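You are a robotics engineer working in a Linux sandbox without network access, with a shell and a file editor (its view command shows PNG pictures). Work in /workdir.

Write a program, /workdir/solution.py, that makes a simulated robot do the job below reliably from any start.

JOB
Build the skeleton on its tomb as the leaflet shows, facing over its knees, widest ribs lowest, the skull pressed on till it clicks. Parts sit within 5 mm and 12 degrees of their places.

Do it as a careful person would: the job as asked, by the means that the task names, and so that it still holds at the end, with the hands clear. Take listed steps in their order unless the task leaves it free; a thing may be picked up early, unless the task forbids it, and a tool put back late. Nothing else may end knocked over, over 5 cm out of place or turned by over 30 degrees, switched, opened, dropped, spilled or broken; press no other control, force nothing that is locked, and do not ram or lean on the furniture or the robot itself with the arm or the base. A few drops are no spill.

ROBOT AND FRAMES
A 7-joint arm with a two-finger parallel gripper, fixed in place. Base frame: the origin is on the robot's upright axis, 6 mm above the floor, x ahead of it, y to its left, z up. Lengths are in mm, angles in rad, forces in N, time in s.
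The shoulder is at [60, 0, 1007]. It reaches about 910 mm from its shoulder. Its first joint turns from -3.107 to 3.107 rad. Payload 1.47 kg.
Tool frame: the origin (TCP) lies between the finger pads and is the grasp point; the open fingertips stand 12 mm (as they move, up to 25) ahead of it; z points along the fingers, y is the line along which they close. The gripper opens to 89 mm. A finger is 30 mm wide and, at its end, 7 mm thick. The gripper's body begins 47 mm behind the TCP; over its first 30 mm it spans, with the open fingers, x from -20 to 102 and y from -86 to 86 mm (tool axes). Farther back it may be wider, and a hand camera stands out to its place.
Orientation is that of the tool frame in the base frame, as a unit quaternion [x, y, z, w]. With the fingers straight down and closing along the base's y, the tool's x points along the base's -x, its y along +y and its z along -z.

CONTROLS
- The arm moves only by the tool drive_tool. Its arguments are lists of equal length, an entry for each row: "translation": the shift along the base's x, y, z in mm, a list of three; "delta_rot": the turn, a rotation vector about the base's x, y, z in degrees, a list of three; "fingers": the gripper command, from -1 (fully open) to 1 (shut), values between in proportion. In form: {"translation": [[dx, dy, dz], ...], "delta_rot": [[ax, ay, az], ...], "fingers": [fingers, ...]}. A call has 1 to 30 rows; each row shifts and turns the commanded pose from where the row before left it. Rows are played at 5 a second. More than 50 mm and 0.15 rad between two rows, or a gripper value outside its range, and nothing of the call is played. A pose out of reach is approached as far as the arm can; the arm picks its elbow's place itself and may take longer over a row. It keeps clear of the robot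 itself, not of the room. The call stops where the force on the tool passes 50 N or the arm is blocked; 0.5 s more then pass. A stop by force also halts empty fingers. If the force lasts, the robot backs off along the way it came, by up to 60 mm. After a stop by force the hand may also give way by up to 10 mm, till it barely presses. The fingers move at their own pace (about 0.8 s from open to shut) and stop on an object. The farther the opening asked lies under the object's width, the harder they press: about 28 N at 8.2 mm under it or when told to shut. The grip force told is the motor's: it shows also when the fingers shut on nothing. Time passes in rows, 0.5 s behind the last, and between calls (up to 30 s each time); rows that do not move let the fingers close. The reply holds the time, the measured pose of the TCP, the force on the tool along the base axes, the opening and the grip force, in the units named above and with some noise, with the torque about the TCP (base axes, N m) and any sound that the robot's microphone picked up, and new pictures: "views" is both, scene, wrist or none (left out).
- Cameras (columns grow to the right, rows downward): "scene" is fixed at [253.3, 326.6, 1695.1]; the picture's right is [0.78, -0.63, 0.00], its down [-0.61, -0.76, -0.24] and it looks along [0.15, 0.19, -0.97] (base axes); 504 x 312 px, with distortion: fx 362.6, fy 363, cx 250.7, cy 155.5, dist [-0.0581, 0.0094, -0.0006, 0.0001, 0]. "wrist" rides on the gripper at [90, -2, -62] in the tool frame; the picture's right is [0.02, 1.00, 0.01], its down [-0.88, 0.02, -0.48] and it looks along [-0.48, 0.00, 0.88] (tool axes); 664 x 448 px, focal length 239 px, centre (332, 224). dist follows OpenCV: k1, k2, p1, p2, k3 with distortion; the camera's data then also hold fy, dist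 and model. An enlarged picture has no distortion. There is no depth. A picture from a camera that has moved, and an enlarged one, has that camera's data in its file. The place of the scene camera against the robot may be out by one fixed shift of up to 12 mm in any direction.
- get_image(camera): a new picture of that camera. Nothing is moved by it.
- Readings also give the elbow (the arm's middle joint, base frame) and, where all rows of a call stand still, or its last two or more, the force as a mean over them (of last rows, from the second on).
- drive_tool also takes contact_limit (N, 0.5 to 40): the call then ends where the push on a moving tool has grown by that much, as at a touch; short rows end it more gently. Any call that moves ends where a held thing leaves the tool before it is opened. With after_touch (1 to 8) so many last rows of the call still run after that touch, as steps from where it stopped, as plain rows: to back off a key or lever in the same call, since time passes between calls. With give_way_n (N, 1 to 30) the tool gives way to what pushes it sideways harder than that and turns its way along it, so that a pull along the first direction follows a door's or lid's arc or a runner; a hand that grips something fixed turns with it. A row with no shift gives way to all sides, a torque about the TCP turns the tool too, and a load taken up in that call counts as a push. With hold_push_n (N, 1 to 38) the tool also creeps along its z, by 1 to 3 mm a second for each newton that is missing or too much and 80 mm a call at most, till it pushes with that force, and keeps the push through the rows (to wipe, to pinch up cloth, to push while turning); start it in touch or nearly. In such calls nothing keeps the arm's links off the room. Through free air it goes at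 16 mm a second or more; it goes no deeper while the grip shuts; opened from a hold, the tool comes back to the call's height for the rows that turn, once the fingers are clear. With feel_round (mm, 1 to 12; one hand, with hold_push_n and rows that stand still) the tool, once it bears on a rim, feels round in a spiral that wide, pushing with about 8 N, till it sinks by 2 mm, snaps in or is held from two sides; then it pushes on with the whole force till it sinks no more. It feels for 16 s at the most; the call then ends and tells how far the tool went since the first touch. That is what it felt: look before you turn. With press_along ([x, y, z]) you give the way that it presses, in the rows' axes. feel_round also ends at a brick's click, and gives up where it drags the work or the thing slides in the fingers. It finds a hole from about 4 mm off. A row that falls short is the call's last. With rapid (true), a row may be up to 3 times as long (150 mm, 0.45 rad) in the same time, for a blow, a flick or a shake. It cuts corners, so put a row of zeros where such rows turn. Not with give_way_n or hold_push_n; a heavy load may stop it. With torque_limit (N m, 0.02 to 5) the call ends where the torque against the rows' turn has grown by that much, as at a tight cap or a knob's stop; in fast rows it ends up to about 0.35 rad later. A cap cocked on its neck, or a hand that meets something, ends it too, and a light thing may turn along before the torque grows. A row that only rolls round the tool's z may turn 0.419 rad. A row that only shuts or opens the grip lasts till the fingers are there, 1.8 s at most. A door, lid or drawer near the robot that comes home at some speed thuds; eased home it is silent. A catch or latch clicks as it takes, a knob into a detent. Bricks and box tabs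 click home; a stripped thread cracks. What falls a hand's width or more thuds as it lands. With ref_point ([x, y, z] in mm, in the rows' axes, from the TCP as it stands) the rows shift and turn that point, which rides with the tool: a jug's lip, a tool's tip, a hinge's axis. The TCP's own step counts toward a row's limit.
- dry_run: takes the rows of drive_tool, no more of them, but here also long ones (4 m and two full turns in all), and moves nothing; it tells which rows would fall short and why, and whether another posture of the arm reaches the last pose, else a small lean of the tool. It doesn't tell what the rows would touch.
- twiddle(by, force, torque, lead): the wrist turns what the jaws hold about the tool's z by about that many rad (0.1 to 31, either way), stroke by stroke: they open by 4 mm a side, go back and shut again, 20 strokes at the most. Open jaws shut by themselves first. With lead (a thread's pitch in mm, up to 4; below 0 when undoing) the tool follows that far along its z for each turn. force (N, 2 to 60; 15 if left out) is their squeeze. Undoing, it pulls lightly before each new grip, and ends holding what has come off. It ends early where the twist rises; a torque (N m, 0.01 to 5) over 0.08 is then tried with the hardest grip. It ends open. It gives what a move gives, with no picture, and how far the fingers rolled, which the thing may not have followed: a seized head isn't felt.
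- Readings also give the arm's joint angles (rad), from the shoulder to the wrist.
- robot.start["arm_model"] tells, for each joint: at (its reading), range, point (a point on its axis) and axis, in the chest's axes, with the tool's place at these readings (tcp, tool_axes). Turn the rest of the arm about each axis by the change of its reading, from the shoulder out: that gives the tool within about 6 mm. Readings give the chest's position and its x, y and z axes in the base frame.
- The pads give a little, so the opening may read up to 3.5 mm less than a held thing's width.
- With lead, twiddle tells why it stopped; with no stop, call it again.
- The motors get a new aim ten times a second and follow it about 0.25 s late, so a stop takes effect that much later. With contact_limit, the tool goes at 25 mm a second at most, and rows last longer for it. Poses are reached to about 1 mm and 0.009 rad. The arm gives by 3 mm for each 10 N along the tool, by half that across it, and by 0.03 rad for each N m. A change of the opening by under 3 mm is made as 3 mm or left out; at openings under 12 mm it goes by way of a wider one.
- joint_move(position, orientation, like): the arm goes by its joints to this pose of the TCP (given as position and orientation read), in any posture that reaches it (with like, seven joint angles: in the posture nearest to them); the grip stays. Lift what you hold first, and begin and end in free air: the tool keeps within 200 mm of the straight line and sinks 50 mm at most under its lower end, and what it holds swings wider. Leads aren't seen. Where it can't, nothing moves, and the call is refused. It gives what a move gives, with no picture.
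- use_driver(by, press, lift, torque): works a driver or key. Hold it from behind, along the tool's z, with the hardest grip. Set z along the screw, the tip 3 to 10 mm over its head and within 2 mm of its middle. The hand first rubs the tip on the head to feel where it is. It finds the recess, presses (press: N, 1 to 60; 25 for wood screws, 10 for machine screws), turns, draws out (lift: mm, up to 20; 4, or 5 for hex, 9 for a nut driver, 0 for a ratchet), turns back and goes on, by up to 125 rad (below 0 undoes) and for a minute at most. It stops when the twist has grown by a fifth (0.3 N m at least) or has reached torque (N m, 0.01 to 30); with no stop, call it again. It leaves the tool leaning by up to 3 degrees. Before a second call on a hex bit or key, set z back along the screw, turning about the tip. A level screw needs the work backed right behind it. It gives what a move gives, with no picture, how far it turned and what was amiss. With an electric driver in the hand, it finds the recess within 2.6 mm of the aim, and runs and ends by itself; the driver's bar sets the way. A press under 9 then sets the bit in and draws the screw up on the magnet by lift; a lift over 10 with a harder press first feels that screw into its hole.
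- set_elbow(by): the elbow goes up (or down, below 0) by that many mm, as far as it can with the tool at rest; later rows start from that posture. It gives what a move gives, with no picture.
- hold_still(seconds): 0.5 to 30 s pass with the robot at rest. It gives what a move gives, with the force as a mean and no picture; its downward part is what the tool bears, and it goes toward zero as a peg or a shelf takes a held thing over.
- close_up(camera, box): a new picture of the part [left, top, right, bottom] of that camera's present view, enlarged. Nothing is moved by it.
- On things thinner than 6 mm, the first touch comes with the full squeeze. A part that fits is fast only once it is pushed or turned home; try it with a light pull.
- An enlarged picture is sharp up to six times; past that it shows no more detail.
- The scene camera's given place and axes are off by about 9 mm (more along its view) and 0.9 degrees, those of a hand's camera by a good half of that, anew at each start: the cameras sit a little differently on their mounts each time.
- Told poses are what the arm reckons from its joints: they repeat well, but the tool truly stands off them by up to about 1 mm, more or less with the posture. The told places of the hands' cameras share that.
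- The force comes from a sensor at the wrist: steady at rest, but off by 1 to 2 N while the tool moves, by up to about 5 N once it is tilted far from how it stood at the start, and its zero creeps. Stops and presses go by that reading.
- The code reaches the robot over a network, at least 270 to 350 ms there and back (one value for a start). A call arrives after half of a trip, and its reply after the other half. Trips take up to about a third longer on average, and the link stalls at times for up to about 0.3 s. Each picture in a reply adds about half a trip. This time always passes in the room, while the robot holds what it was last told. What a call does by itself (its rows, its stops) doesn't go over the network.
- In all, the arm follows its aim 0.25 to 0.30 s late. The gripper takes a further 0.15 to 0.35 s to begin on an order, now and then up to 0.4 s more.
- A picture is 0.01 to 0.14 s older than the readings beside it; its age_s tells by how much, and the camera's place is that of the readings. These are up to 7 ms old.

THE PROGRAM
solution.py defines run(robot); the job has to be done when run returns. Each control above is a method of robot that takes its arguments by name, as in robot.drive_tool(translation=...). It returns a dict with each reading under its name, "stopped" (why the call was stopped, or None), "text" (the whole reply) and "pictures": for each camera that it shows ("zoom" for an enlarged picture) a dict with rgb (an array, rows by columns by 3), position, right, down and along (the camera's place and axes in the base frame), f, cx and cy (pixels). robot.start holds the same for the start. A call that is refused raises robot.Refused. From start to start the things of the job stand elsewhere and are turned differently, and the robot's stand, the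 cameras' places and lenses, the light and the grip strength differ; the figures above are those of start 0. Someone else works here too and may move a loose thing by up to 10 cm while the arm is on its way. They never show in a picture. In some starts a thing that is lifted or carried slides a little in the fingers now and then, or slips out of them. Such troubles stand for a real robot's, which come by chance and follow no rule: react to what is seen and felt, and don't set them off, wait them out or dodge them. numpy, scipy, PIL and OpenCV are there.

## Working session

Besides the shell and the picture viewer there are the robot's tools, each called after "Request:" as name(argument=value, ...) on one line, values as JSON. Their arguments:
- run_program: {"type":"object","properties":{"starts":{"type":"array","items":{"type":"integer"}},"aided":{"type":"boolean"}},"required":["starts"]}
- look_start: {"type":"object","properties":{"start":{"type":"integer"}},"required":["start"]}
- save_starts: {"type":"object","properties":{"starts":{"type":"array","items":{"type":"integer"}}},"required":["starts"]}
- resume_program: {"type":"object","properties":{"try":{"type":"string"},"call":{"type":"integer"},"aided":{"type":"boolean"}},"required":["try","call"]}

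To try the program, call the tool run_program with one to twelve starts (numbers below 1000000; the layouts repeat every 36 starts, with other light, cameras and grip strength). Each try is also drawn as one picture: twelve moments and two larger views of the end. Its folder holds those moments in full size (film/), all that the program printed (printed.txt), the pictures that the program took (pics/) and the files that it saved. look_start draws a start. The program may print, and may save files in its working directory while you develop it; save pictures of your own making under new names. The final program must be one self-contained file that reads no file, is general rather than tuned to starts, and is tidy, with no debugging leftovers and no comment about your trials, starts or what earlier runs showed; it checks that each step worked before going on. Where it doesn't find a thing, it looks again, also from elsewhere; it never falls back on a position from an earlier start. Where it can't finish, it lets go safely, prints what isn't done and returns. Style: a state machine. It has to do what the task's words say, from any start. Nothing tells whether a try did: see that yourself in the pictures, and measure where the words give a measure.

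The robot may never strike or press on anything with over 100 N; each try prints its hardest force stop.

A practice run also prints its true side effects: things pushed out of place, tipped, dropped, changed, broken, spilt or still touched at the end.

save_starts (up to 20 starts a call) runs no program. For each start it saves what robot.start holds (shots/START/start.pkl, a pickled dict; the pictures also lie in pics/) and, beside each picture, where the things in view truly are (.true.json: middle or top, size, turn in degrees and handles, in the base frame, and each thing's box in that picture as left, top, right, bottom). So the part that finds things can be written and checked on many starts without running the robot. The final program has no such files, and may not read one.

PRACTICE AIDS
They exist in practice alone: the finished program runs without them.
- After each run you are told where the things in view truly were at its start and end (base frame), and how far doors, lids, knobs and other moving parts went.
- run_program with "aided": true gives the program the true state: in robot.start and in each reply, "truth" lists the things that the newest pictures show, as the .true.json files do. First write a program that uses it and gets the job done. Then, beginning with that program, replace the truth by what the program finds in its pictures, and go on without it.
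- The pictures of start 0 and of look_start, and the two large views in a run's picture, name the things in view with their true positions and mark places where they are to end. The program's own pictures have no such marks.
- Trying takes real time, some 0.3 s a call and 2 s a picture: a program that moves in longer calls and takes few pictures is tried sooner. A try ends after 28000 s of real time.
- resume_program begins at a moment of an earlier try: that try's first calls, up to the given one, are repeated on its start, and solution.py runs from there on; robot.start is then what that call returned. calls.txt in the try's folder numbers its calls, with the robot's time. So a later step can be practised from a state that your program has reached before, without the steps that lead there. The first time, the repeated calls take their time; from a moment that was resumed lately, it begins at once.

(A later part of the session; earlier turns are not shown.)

View /workdir/tmp/m.png

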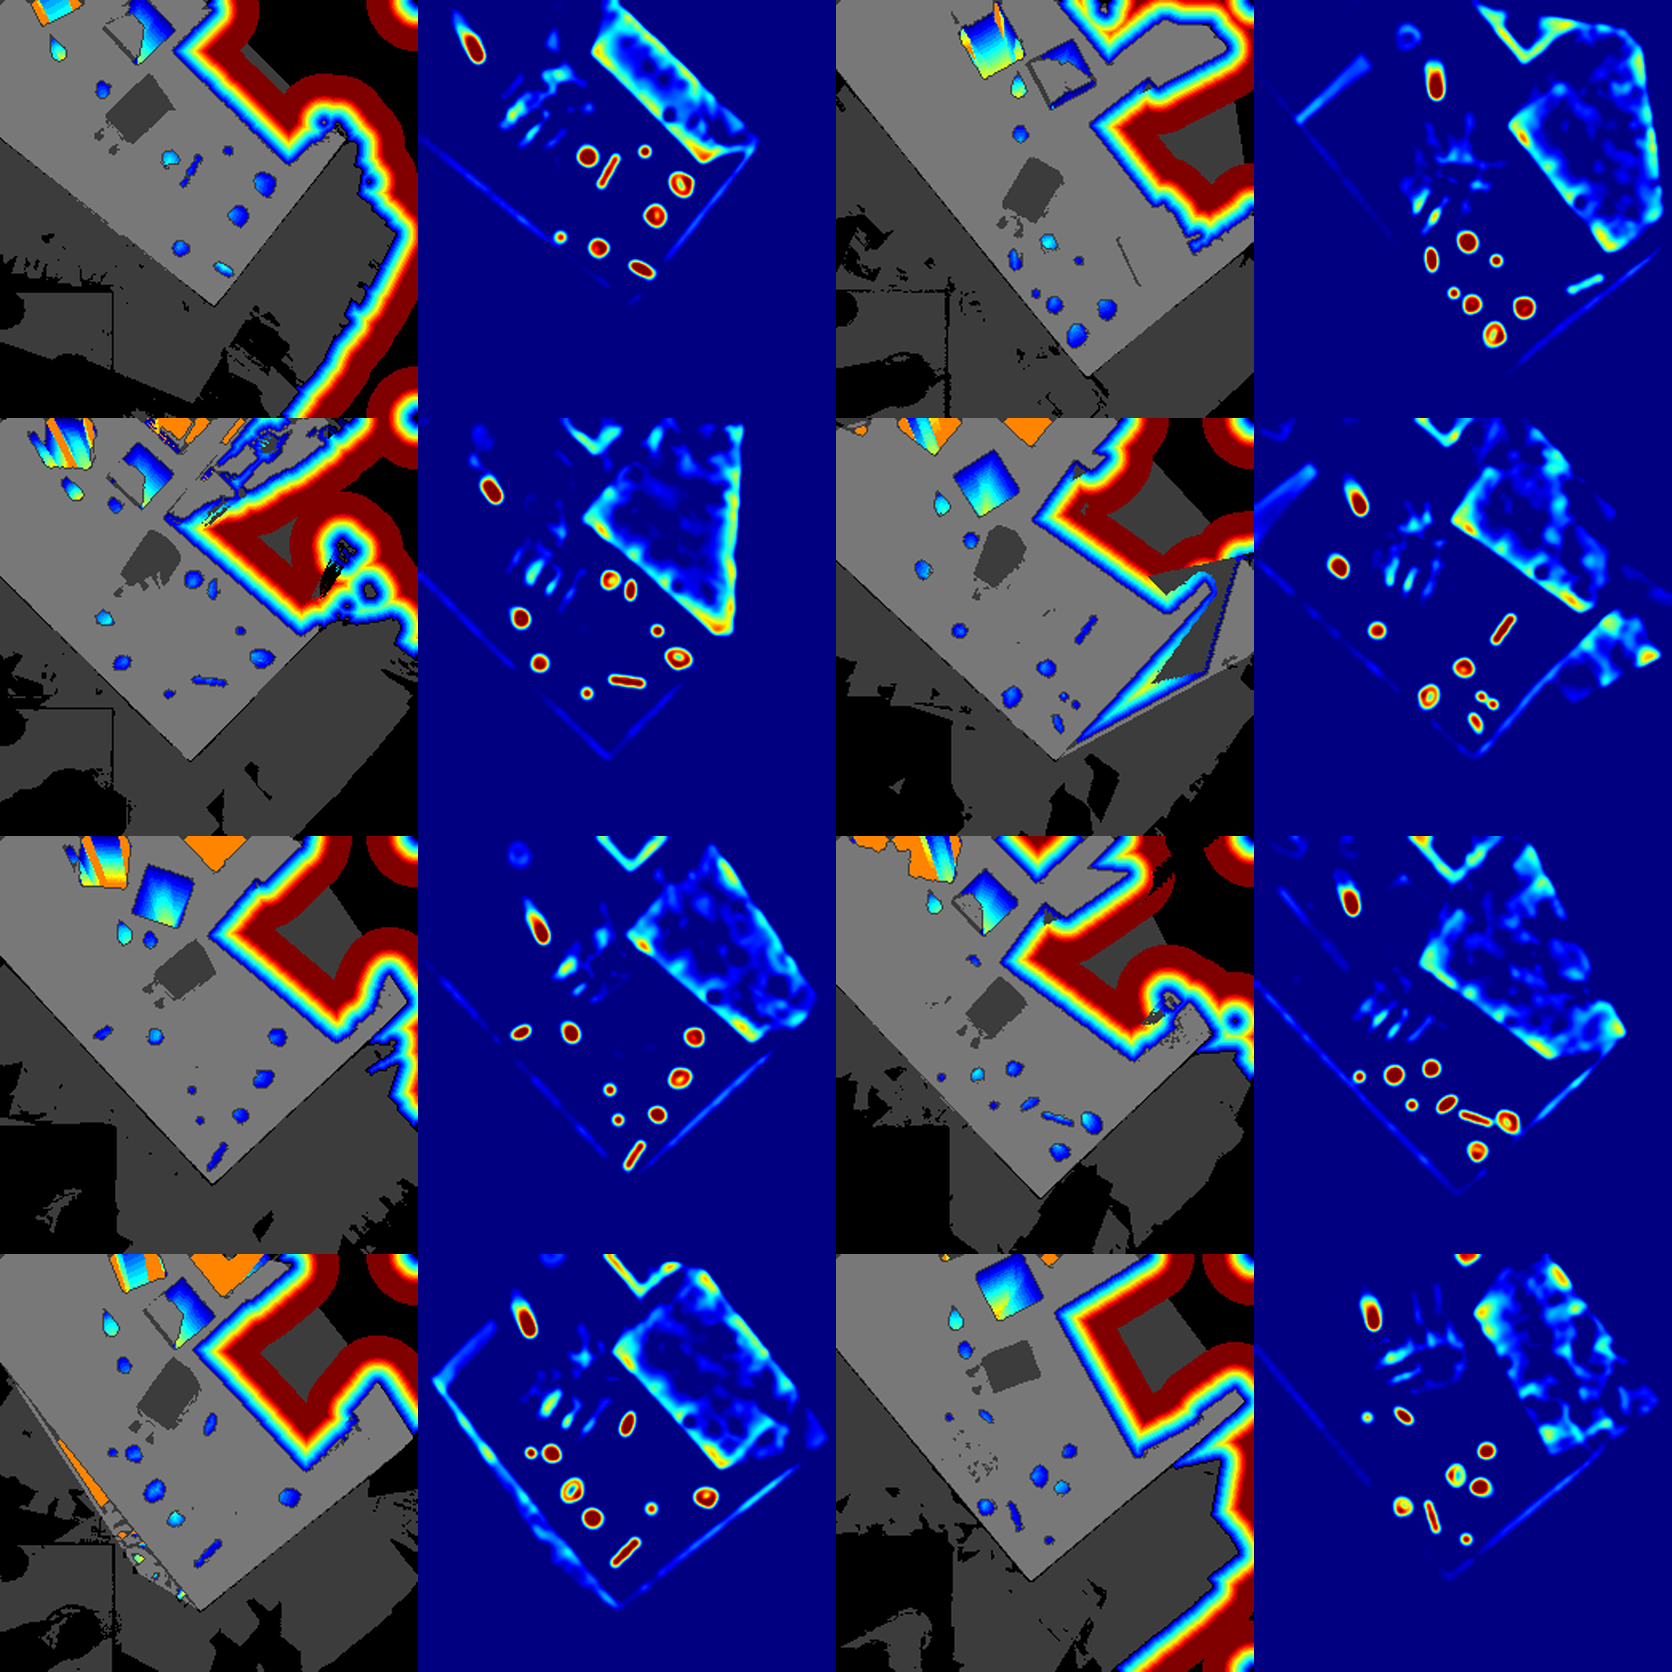

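```bash
cd /workdir && ls -la . src dev && cat mk.sh && wc -l src/* && cat src/0* src/10_geometry.py src/20_shapes.py
```

```text
.:
total 84
drwxr-xr-x 10 agent agent  4096 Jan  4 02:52 .
drwxr-xr-x 22 root  root   4096 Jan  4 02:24 ..
drwxr-xr-x  2 agent agent  4096 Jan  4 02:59 __pycache__
drwxr-xr-x  2 agent agent  4096 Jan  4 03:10 dev
-rwxr-xr-x  1 agent agent   157 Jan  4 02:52 mk.sh
-rw-r--r--  1 agent agent   623 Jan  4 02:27 mont.py
drwxr-xr-x  2 agent agent  4096 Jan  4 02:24 pics
drwxr-xr-x 20 agent agent  4096 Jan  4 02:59 runs
drwxr-xr-x 38 agent agent  4096 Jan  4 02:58 shots
-rw-r--r--  1 agent agent   347 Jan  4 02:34 show.py
-rw-r--r--  1 agent agent 30034 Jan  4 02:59 solution.py
drwxr-xr-x  2 agent agent  4096 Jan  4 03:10 src
drwxr-xr-x  3 agent agent  4096 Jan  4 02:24 start0
drwxr-xr-x  2 agent agent  4096 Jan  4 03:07 tmp

dev:
total 112
drwxr-xr-x  2 agent agent 4096 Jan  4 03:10 .
drwxr-xr-x 10 agent agent 4096 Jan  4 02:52 ..
-rw-r--r--  1 agent agent 2147 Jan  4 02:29 base0.py
-rw-r--r--  1 agent agent 1250 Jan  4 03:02 c1.py
-rw-r--r--  1 agent agent 2314 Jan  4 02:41 cal0.py
-rw-r--r--  1 agent agent  835 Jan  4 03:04 d1.py
-rw-r--r--  1 agent agent 1193 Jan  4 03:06 d2.py
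-rw-r--r--  1 agent agent 1150 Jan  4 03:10 d3.py
-rw-r--r--  1 agent agent  803 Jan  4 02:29 e1.py
-rw-r--r--  1 agent agent 1886 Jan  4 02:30 e2.py
-rw-r--r--  1 agent agent 2213 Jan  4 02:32 e3.py
-rw-r--r--  1 agent agent  443 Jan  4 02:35 e4.py
-rw-r--r--  1 agent agent 2685 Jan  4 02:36 e5.py
-rw-r--r--  1 agent agent  954 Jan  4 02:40 e6.py
-rw-r--r--  1 agent agent  959 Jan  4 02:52 e7.py
-rw-r--r--  1 agent agent 2087 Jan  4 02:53 e8.py
-rw-r--r--  1 agent agent 1134 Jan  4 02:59 e9.py
-rw-r--r--  1 agent agent 2451 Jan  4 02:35 kin.py
-rw-r--r--  1 agent agent 2663 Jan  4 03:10 lib.py
-rw-r--r--  1 agent agent 1014 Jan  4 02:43 m1.py
-rw-r--r--  1 agent agent 1680 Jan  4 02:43 m2.py
-rw-r--r--  1 agent agent 2277 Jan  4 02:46 m3.py
-rw-r--r--  1 agent agent 2052 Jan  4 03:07 m4.py
-rw-r--r--  1 agent agent 4642 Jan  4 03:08 m5.py
-rw-r--r--  1 agent agent 7854 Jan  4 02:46 mfit.py
-rw-r--r--  1 agent agent  445 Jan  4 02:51 t_kin.py

src:
total 72
drwxr-xr-x  2 agent agent  4096 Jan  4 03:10 .
drwxr-xr-x 10 agent agent  4096 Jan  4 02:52 ..
-rw-r--r--  1 agent agent  1890 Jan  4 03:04 10_geometry.py
-rw-r--r--  1 agent agent  4796 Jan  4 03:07 20_shapes.py
-rw-r--r--  1 agent agent  7468 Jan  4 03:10 22_kit.py
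-rw-r--r--  1 agent agent  5029 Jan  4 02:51 25_hand.py
-rw-r--r--  1 agent agent 10847 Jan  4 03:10 30_vision.py
-rw-r--r--  1 agent agent 10681 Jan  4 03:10 35_search.py
-rw-r--r--  1 agent agent  4234 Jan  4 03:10 40_scene.py
-rw-r--r--  1 agent agent  3548 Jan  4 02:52 50_arm.py
#!/bin/bash
# mk.sh [extra files]: build solution.py from src (+ dev extras)
cd /workdir; cat src/*.py "$@" > solution.py; python3 -m py_compile solution.py
   77 src/10_geometry.py
  122 src/20_shapes.py
  147 src/22_kit.py
   97 src/25_hand.py
  235 src/30_vision.py
  205 src/35_search.py
   79 src/40_scene.py
   78 src/50_arm.py
 1040 total
import itertools
from dataclasses import dataclass
from functools import cached_property

import cv2
import numpy as np
from scipy import ndimage
from scipy.optimize import least_squares
from scipy.spatial import ConvexHull, cKDTree
from scipy.spatial.transform import Rotation

UP = np.array([0.0, 0.0, 1.0])
inv = np.linalg.inv
norm = np.linalg.norm


# ---------------------------------------------------------------- geometry
# A pose is a 4 x 4 matrix. Lengths are in mm, angles in degrees unless said otherwise.

def pose(position=(0, 0, 0), rotation=None):
    result = np.eye(4)
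    result[:3, 3] = position
    if rotation is not None:
        result[:3, :3] = rotation
    return result


def shift(x=0.0, y=0.0, z=0.0):
    return pose((x, y, z))


def turn(axis, degrees):
    return pose(rotation=Rotation.from_euler(axis, degrees, degrees=True).as_matrix())


def standing(position, yaw):
    return pose(position) @ turn("z", yaw)


def apply(frame, points):
    return np.asarray(points, float) @ frame[:3, :3].T + frame[:3, 3]


def yaw_of(frame):
    return np.degrees(np.arctan2(frame[1, 0], frame[0, 0]))


def lean_of(frame):
    return np.degrees(np.arccos(np.clip(frame[2, 2], -1, 1)))


def rotation_between(start, end):
    """The rotation vector (base axes, degrees) that takes one pose's axes to another's."""
    return Rotation.from_matrix(end[:3, :3] @ start[:3, :3].T).as_rotvec(degrees=True)


def distance(one, other):
    return norm(one[:3, 3] - other[:3, 3])


def wrap(degrees):
    return (degrees + 180.0) % 360.0 - 180.0


def unit(vectors):
    return vectors / np.maximum(norm(vectors, axis=-1, keepdims=True), 1e-9)


def heading(degrees):
    return np.array([np.cos(np.radians(degrees)), np.sin(np.radians(degrees)), 0.0])


def circle(count):
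    angles = np.arange(count) * 2 * np.pi / count
    return np.c_[np.cos(angles), np.sin(angles)]


# ---------------------------------------------------------------- shapes

class Solid:
    """The convex hull of some ellipsoids, each given as (centre, radius or three radii)."""

    def __init__(self, *ellipsoids, traced=True):
        self.centres = np.array([centre for centre, _ in ellipsoids], float)
        self.radii = np.maximum([np.ones(3) * radii for _, radii in ellipsoids], 0.01)
        self.traced = traced

    def skin(self, spacing):
        """Points all over the surface."""
        ways = unit(np.array([w for w in itertools.product(range(-2, 3), repeat=3) if any(w)], float))
        cloud = (self.centres + self.radii * ways[:, None]).reshape(-1, 3)
        points = []
        for corners in cloud[ConvexHull(cloud).simplices]:
            steps = int(np.ceil(norm(corners - np.roll(corners, 1, 0), axis=1).max() / spacing * 1.5))
            i, j = np.triu_indices(steps + 1)
            points.append(np.c_[i, j - i, steps - j] @ corners / steps)
        return np.vstack(points)


@dataclass
class Rim:
    """A sharp edge, seen when one of its faces looks at the camera. A dark rim is a
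    closed loop round something dark, anticlockwise as seen from outside."""
    points: np.ndarray
    faces: list
    dark: bool = False
    weight: float = 1.0
    painted: bool = False

    def faces_eye(self, eye):
        return (np.array(self.faces) @ unit(eye - self.points.mean(0))).max() > (0.3 if self.dark else 0.03)


class Shape:
    """A union of solids, with its sharp edges."""

    RING = circle(40)

    def __init__(self, solids, rims=()):
        self.solids, self.rims, self.cloud = solids, rims, None
        self.centres = np.vstack([solid.centres for solid in solids])[:, None]
        self.radii = np.vstack([solid.radii for solid in solids])[:, None]
        self.ends = np.cumsum([len(solid.centres) for solid in solids])[:-1] * len(self.RING)

    def grazing_points(self, eye):
        """For each solid, where lines of sight from the eye graze its ellipsoids."""
        to_eye = (eye - self.centres) / self.radii
        far = np.maximum(norm(to_eye, axis=2, keepdims=True), 1.001)
        first = unit(np.cross(to_eye, [0.36, 0.8, 0.48]))
        ring = self.RING[:, :1] * first + self.RING[:, 1:] * np.cross(to_eye / far, first)
        points = self.centres + self.radii * (to_eye / far ** 2 + ring * np.sqrt(1 - far ** -2))
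        return np.split(points.reshape(-1, 3), self.ends)

    def skin(self):
        """Points about 3 mm apart on the surface."""
        if self.cloud is None:
            points = np.vstack([solid.skin(3.0) for solid in self.solids])
            points = points[np.argsort(-norm(points - points.mean(0), axis=1))]
            self.cloud = points[np.unique(np.round(points / 3.0), axis=0, return_index=True)[1]]
        return self.cloud


def ball(centre, radii, **options):
    return Solid((centre, radii), **options)


def rod(start, end, radius, end_radius=None, **options):
    return Solid((start, radius), (end, radius if end_radius is None else end_radius), **options)


def drum(x, y, low, high, across, along=None, **options):
    radii = (across, along or across, 0)
    return rod((x, y, low), (x, y, high), radii, **options)


def box_corners(low, high):
    return np.array(list(itertools.product(*zip(low, high))), float)


def block(corners, **options):
    return Solid(*[(corner, 0) for corner in corners], **options)


def square(x, y, z, half, half_y=None):
    signs = np.array([(1, 1), (-1, 1), (-1, -1), (1, -1), (1, 1)])
    return np.c_[signs * (half, half_y or half) + (x, y), np.full(5, z)]


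def socket(x, y, z, half, weight=4.0):
    return Rim(square(x, y, z, half), [UP], dark=True, weight=weight)


def bore(x, height, half):
    """Both mouths of a square hole that goes right through."""
    return [socket(x, 0, height, half), Rim(square(x, 0, 0, half)[::-1], [-UP], dark=True, weight=4.0)]


def dark_oval(centre, radii, yaw, pitch):
    frame = standing(centre, yaw) @ turn("x", 90 + pitch)
    loop = np.c_[circle(24) * radii, np.zeros(24)]
    return Rim(apply(frame, np.r_[loop, loop[:1]]), [frame[:3, 2]], dark=True, weight=1.5, painted=True)


def arc(x, y, z, radius, start=0, end=360):
    return Rim(np.array([(x, y, z) + radius * heading(a) for a in np.linspace(start, end, 41)]), [UP])


def box_rims(x, y, half_x, half_y, low, high, foot=True):
    """The edges of an upright box."""
    top, bottom = square(x, y, high, half_x, half_y), square(x, y, low, half_x, half_y)
    rims = []
    for k in range(4):
        side, before = heading(90 * k + 90), heading(90 * k)
        rims += [Rim(top[k:k + 2], [UP]), Rim(np.array([top[k], bottom[k]]), [side, before])]
        if foot:
            rims.append(Rim(bottom[k:k + 2], [side], weight=0.3))
    return rims

cat: 'src/0*': No such file or directory
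```

```bash
cd /workdir && cat src/22_kit.py src/25_hand.py
```

```text
# ---------------------------------------------------------------- the kit
# Shapes are at the kit's nominal size; its scale is measured at each start. The origin of
# a bone is where its hole or peg meets its seat, z is up and the front is toward -y.

TOP = 70.0
POST = np.array([0.0, 14.0, 179.0])
PEG_LENGTH = 13.0
CRANIUM = (0.0, -3.1, 27.0)


def tomb_shape():
    foot, neck, tip = square(0, 14, TOP, 3.5), square(0, 14, POST[2] - 3.8, 3.5), square(*POST, 1.8)
    rims = box_rims(0, 0, 60, 40, 0, TOP) + [socket(x, -14, TOP, 3.2) for x in (21, -21)]
    rims += [Rim(np.array([foot[k], neck[k]]), [heading(90 * k), heading(90 * k + 90)]) for k in range(4)]
    return Shape([block(box_corners((-60, -40, 0), (60, 40, TOP)), traced=False),
                  block(np.r_[foot, neck, tip], traced=False)], rims + [Rim(tip, [UP], weight=3.0)])


def holder_shape():
    return Shape([block(box_corners((-45, -62.5, 0), (45, 62.5, TOP)), traced=False)],
                 box_rims(0, 0, 45, 62.5, 0, TOP))


def peg():
    return block(np.r_[square(0, 0, 2, 3.04), square(0, 0, 2 - PEG_LENGTH, 3.04), square(0, 0, -PEG_LENGTH, 2.0)])


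def leg_shape():
    shin = [((side * x, y, z), 2.85) for side in (1, -1) for x, y, z in ((2.85, -50, 9), (3.3, -54.2, -55.4))]
    foot = [((0, -55.5, -55.8), 2.1), ((4.8, -73.4, -60.3), 2.2), ((-4.8, -73.4, -60.3), 2.2)]
    return Shape([peg(), ball((0, 0, 8), 8.1), rod((0, 0, 8), (0, -48, 9), 5.9), Solid(*shin), Solid(*foot),
                  rod((2.35, -49.9, 9.05), (-2.35, -49.9, 9.05), 6.15), ball((0, -54.2, -55.4), 5.7)])


def arm_shape():
    forearm = [((x + side * 2, 0, z), 4.4) for side in (1, -1) for x, z in ((30.65, 15.6), (35.95, 42.85))]
    digits = [rod((36, 0, 43.4), (36 + x, 0, z), 1.8)
              for x, z in ((-10.2, 55.95), (-5.2, 63.1), (0, 65.5), (5.2, 63.1), (10.2, 55.95))]
    return Shape([peg(), ball((0, 0, 7.6), 7.6), rod((0, 0, 7.6), (30, 0, 12.6), 5.05), ball((30, 0, 12.6), 6.9),
                  Solid(*forearm), ball((36, 0, 47.6), (7.65, 5.4, 7.1))] + digits)


def pelvis_shape():
    solids = [drum(0, 0, 0, 20, 10.3)]
    for side in (1, -1):
        solids += [Solid(((side * 16.8, 0, 20), (11, 5.7, 0)), ((side * 16.4, 0, 14.6), (11.5, 7.2, 4)),
                         ((side * 14, 0, 8), (8, 5, 2))), ball((side * 11.4, 0, 4.5), (7.7, 10.7, 4.5))]
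    return Shape(solids, bore(0, 20, 3.75) + [arc(0, 0, 20, 10.4, 35, 145), arc(0, 0, 20, 10.4, 215, 325)])


def vertebra_shape():
    flanges = [Solid(((0, 0, z), (9.2, 9.2, 0)), ((0, 0, z + 1.5), (10.3, 10.3, 0)), ((0, 0, z + 3), (9.2, 9.2, 0)))
               for z in (0, 8)]
    return Shape(flanges + [drum(0, 0, 0, 11, 8)], bore(0, 11, 3.75) + [arc(0, 0, 11, 9.2)])


def rib_shape(half_width, half_depth):
    ring = circle(20) * (half_width, half_depth) - (0, half_depth)
    solids = [rod((*p, z), (*q, z), 2.55) for z in (3, 11) for p, q in zip(ring, np.roll(ring, 1, 0))]
    return Shape(solids + [drum(0, 0, 0, 14, 8.75), drum(0, -2 * half_depth, 0, 14, 4.75, 3.7)],
                 bore(0, 14, 3.75) + [arc(0, 0, 14, 8.75)])


def shoulder_shape():
    solids = [drum(0, 0, 0, 13, 8.75)]
    rims = bore(0, 13, 3.75) + [arc(0, 0, 13, 8.75, 40, 140), arc(0, 0, 13, 8.75, 220, 320)]
    for side, outward in ((1, 0), (-1, 180)):
        solids += [drum(side * 34, 0, 0, 13, 8.15), rod((side * 6, 0, 6.5), (side * 28, 0, 6.5), (1, 7, 6.5), (1, 5, 6.4))]
        rims += bore(side * 34, 13, 3.2) + [arc(side * 34, 0, 13, 8.15, outward - 150, outward + 150)]
    return Shape(solids, rims)


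def skull_shape():
    solids = [ball(CRANIUM, (20.3, 21.75, 19)), drum(0, 0, 0, 14, 9.4),
              Solid(((0, -11.4, 5.6), (13.25, 12.8, 5.6)), ((0, -10.9, 0), (11.6, 12.0, 0)))]
    rims = [dark_oval((0, -22.85, 17.55), (1.85, 2.55), 0, 9), bore(0, 0, 3.8)[1]]
    for side in (1, -1):
        solids.append(ball((side * 12.4, -16, 18), 6.0))
        rims.append(dark_oval((side * 8.75, -21.85, 27.6), (5.35, 5.85), side * 26.5, -3.5))
    return Shape(solids, rims)


class Kind(Shape):
    """A kind of bone.

    holds: where it can be gripped: a point between the pads, the line they close along, a cost.
    best_seen_from: where the camera should be while the bone is held.
    symmetries: the turns about z after which it is the same.
    tumbles_about: fallen over, it has this axis either level or upright."""

    def __init__(self, name, shape, holds, best_seen_from=UP, symmetries=(0,), tumbles_about="z", pegged=False):
        super().__init__(shape.solids, shape.rims)
        self.name, self.holds, self.best_seen_from = name, holds, unit(np.array(best_seen_from, float))
        self.symmetries, self.tumbles_about, self.pegged = symmetries, tumbles_about, pegged

    def attitudes(self, fallen):
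        """Turns that cover the ways in which it may lie."""
        tips = [np.eye(4)]
        if fallen:
            tips += [turn("x", angle) for angle in (90, 180, 270)] + [turn("y", angle) for angle in (90, 270)]
            if self.tumbles_about == "any":
                tips += [turn("x", lean) @ turn("z", angle) for lean in range(25, 180, 26) for angle in range(0, 360, 30)]
            elif self.tumbles_about == "z":
                tips += [turn("x", 90) @ turn("z", angle) for angle in range(45, 360, 90)]
            else:
                tips += [turn(self.tumbles_about, angle) for angle in range(0, 360, 15) if angle % 90]
        return [turn("z", yaw) @ tip for tip in tips
                for yaw in range(0, 360 if fallen else 360 // len(self.symmetries), 15)]


X, Y = np.eye(3)[:2]


def rib_kind(name, half_width, half_depth):
    return Kind(name, rib_shape(half_width, half_depth),
                [((0, -half_depth, 9), X, 0), ((0, -half_depth, 9), Y, 0.3)], UP)


def skull_holds():
    lines = [unit(np.array(line, float)) for line in itertools.product((1, 0, -1), repeat=3) if line > (0, 0, 0)]
    return [(CRANIUM, line, 1 - np.abs(line).max()) for line in lines if abs(line[2]) < 0.9]


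TOMB, HOLDER = tomb_shape(), holder_shape()
LEG = Kind("leg", leg_shape(), [((0, -25.5, 8.5), X, 0), ((0, -51.6, -15), Y, 4), ((0, -51.6, -15), X, 4)],
           (0, 1, 1), tumbles_about="x", pegged=True)
ARM = Kind("arm", arm_shape(), [((34.5, 0, 35), Y, 0), ((33.5, 0, 30), (0.98, 0, -0.19), 3)],
           (-1, 0, 1), tumbles_about="y", pegged=True)
PELVIS = Kind("pelvis", pelvis_shape(), [((0, 0, 14), Y, 0), ((0, 0, 16), X, 1)], UP, (0, 180), "x")
VERTEBRA = Kind("vertebra", vertebra_shape(), [((0, 0, 9), heading(angle), 0) for angle in range(0, 180, 30)],
                UP, (0, 90, 180, 270))
WIDE_RIBS = rib_kind("wide ribs", 26.3, 17.0)
MIDDLE_RIBS = rib_kind("middle ribs", 21.3, 15.5)
NARROW_RIBS = rib_kind("narrow ribs", 16.3, 14.0)
SHOULDERS = Kind("shoulder bone", shoulder_shape(), [((0, 0, 8), Y, 0)], UP, (0, 180), "x")
SKULL = Kind("skull", skull_shape(), skull_holds(), (0, -1, 0.8), tumbles_about="any")

# The leaflet's steps: each bone and its place on the tomb.
STEPS = [(LEG, standing((21, -14, TOP), 0)), (LEG, standing((-21, -14, TOP), 0))]
STEPS += [(kind, shift(0, POST[1], TOP + height)) for kind, height in (
    (PELVIS, 0), (VERTEBRA, 20), (VERTEBRA, 31), (WIDE_RIBS, 42), (MIDDLE_RIBS, 56), (NARROW_RIBS, 70),
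    (SHOULDERS, 84), (SKULL, 97))]
STEPS += [(ARM, standing((34, POST[1], TOP + 97), 0)), (ARM, standing((-34, POST[1], TOP + 97), 180))]

HOLDER_SOCKETS = [(24, -44, TOP), (-24, -44, TOP), (-26, 0.3, TOP), (-26, 44.3, TOP)]


# ---------------------------------------------------------------- the gripper and the arm

def tip_reach(opening):
    """How far the fingertips stand ahead of the TCP; they swing on 55 mm links."""
    return np.sqrt(55.0 ** 2 - (opening / 2 - 9.0) ** 2) - 30.0


def finger_boxes(opening):
    """Boxes (low corner, high corner; tool frame) round the fingers and their links."""
    half, tip = opening / 2, tip_reach(opening)
    boxes = [((-15.5, half, tip - 41), (15.5, half + 7, tip)),
             ((-9, half + 7, tip - 48), (9, half + 14, tip - 8)),
             ((-16, half + 4, tip - 56), (16, half + 22, tip - 39)),
             ((-16, half + 4, tip - 68), (16, half + 33, tip - 50)),
             ((-16, min(half + 6, 14 + half / 3), -95), (16, max(half + 36, 55), tip - 62))]
    boxes += [((a[0], -b[1], a[2]), (b[0], -a[1], b[2])) for a, b in boxes]
    return np.array(boxes, float)


def body_boxes(lens):
    """Boxes round the gripper's body, the wrist, and the camera whose lens is at the given place."""
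    x, y, z = lens
    return np.array([((-26, -42, -75), (26, 42, -47)), ((-32, -52, -105), (32, 52, -70)),
                     ((-38, -52, -155), (38, 52, -105)), ((-46, -46, -300), (46, 46, -150)),
                     ((-58, -17, -122), (-30, 17, -82)),
                     ((x - 18, y - 14, z - 42), (x + 18, y + 14, z - 3)),
                     ((55, min(y, 0) - 7, z - 56), (x, max(y, 0) + 7, z - 22)),
                     ((30, min(y, 0) - 7, -135), (60, max(y, 0) + 7, -98))], float)


def gap_to_boxes(points, boxes):
    """The least distance from points to boxes; below zero if a point lies inside one."""
    if not len(points):
        return np.inf
    middle, half = boxes.mean(1).astype(np.float32), np.ptp(boxes, axis=1).astype(np.float32) / 2
    beyond = np.abs(points.T.astype(np.float32)[:, None] - middle.T[..., None]) - half.T[..., None]
    deepest = beyond.max(0).min()
    return float(deepest if deepest < 0 else np.sqrt((np.maximum(beyond, 0) ** 2).sum(0).min()))


class Kinematics:
    """The arm's joints, from the model that the robot tells at the start."""

    def __init__(self, start):
        model = start["arm_model"]
        chest = pose(start["chest position"], np.array(start["chest axes"]).T)
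        self.zero = np.array(model["at"])
        self.low, self.high = np.array(model["range"]).T
        self.points = apply(chest, model["point"])
        self.axes = unit(np.array(model["axis"]) @ chest[:3, :3].T)
        self.crosses = np.array([np.cross(np.eye(3), axis) for axis in self.axes])
        self.tool = chest @ pose(model["tcp"], Rotation.from_matrix(np.array(model["tool_axes"]).T).as_matrix())
        self.shoulder = self.points[1]

    def bearing(self, point):
        return np.degrees(np.arctan2(point[1] - self.shoulder[1], point[0] - self.shoulder[0]))

    def forward(self, joints):
        """The tool's pose, and a point on each joint's axis and its direction."""
        angles = (joints - self.zero)[:, None, None]
        turns = np.eye(3) + np.sin(angles) * self.crosses + (1 - np.cos(angles)) * (self.crosses @ self.crosses)
        rotation, offset, points, axes = np.eye(3), np.zeros(3), [], []
        for point, axis, joint in zip(self.points, self.axes, turns):
            points.append(rotation @ point + offset)
            axes.append(rotation @ axis)
            rotation = rotation @ joint
            offset = points[-1] - rotation @ point
        return pose(offset, rotation) @ self.tool, np.array(points), np.array(axes)

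    def solve(self, tool, swivel=0.0):
        """The joint angles for a pose with the third joint at swivel (rad), or None."""
        bearing = self.bearing(apply(tool, (0, 0, -247)))
        roll = wrap(bearing - np.degrees(np.arctan2(tool[0, 1], -tool[1, 1])))
        joints = np.array([np.radians(bearing) - 0.6 * swivel, 0.3 + 0.6 * abs(swivel), swivel,
                           1.5, -0.8 * swivel, 1.3, np.radians(roll)])
        free = [0, 1, 3, 4, 5, 6]
        for _ in range(25):
            now, points, axes = self.forward(joints)
            error = np.r_[(tool[:3, 3] - now[:3, 3]) / 300, np.radians(rotation_between(now, tool))]
            if np.abs(error).max() < 1e-3:
                joints[6] = np.radians(wrap(np.degrees(joints[6])))
                return joints if self.leeway(joints) > 0.08 else None
            slopes = np.c_[np.cross(axes, now[:3, 3] - points) / 300, axes][free]
            step = np.linalg.solve(slopes @ slopes.T + 1e-3 * np.eye(6), slopes @ error)
            joints[free] += step * min(1.0, 0.5 / np.abs(step).max())
        return None

    def leeway(self, joints):
        """How far (rad) the joints are from the ends of their ranges."""
        return min((joints - self.low).min(), (self.high - joints).min())


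def hand_pose(position, camera_side, tilt=0.0):
    """The tool pointing down, its camera toward a heading and then raised by a tilt."""
    return standing(position, camera_side) @ turn("y", -tilt) @ turn("x", 180)
```

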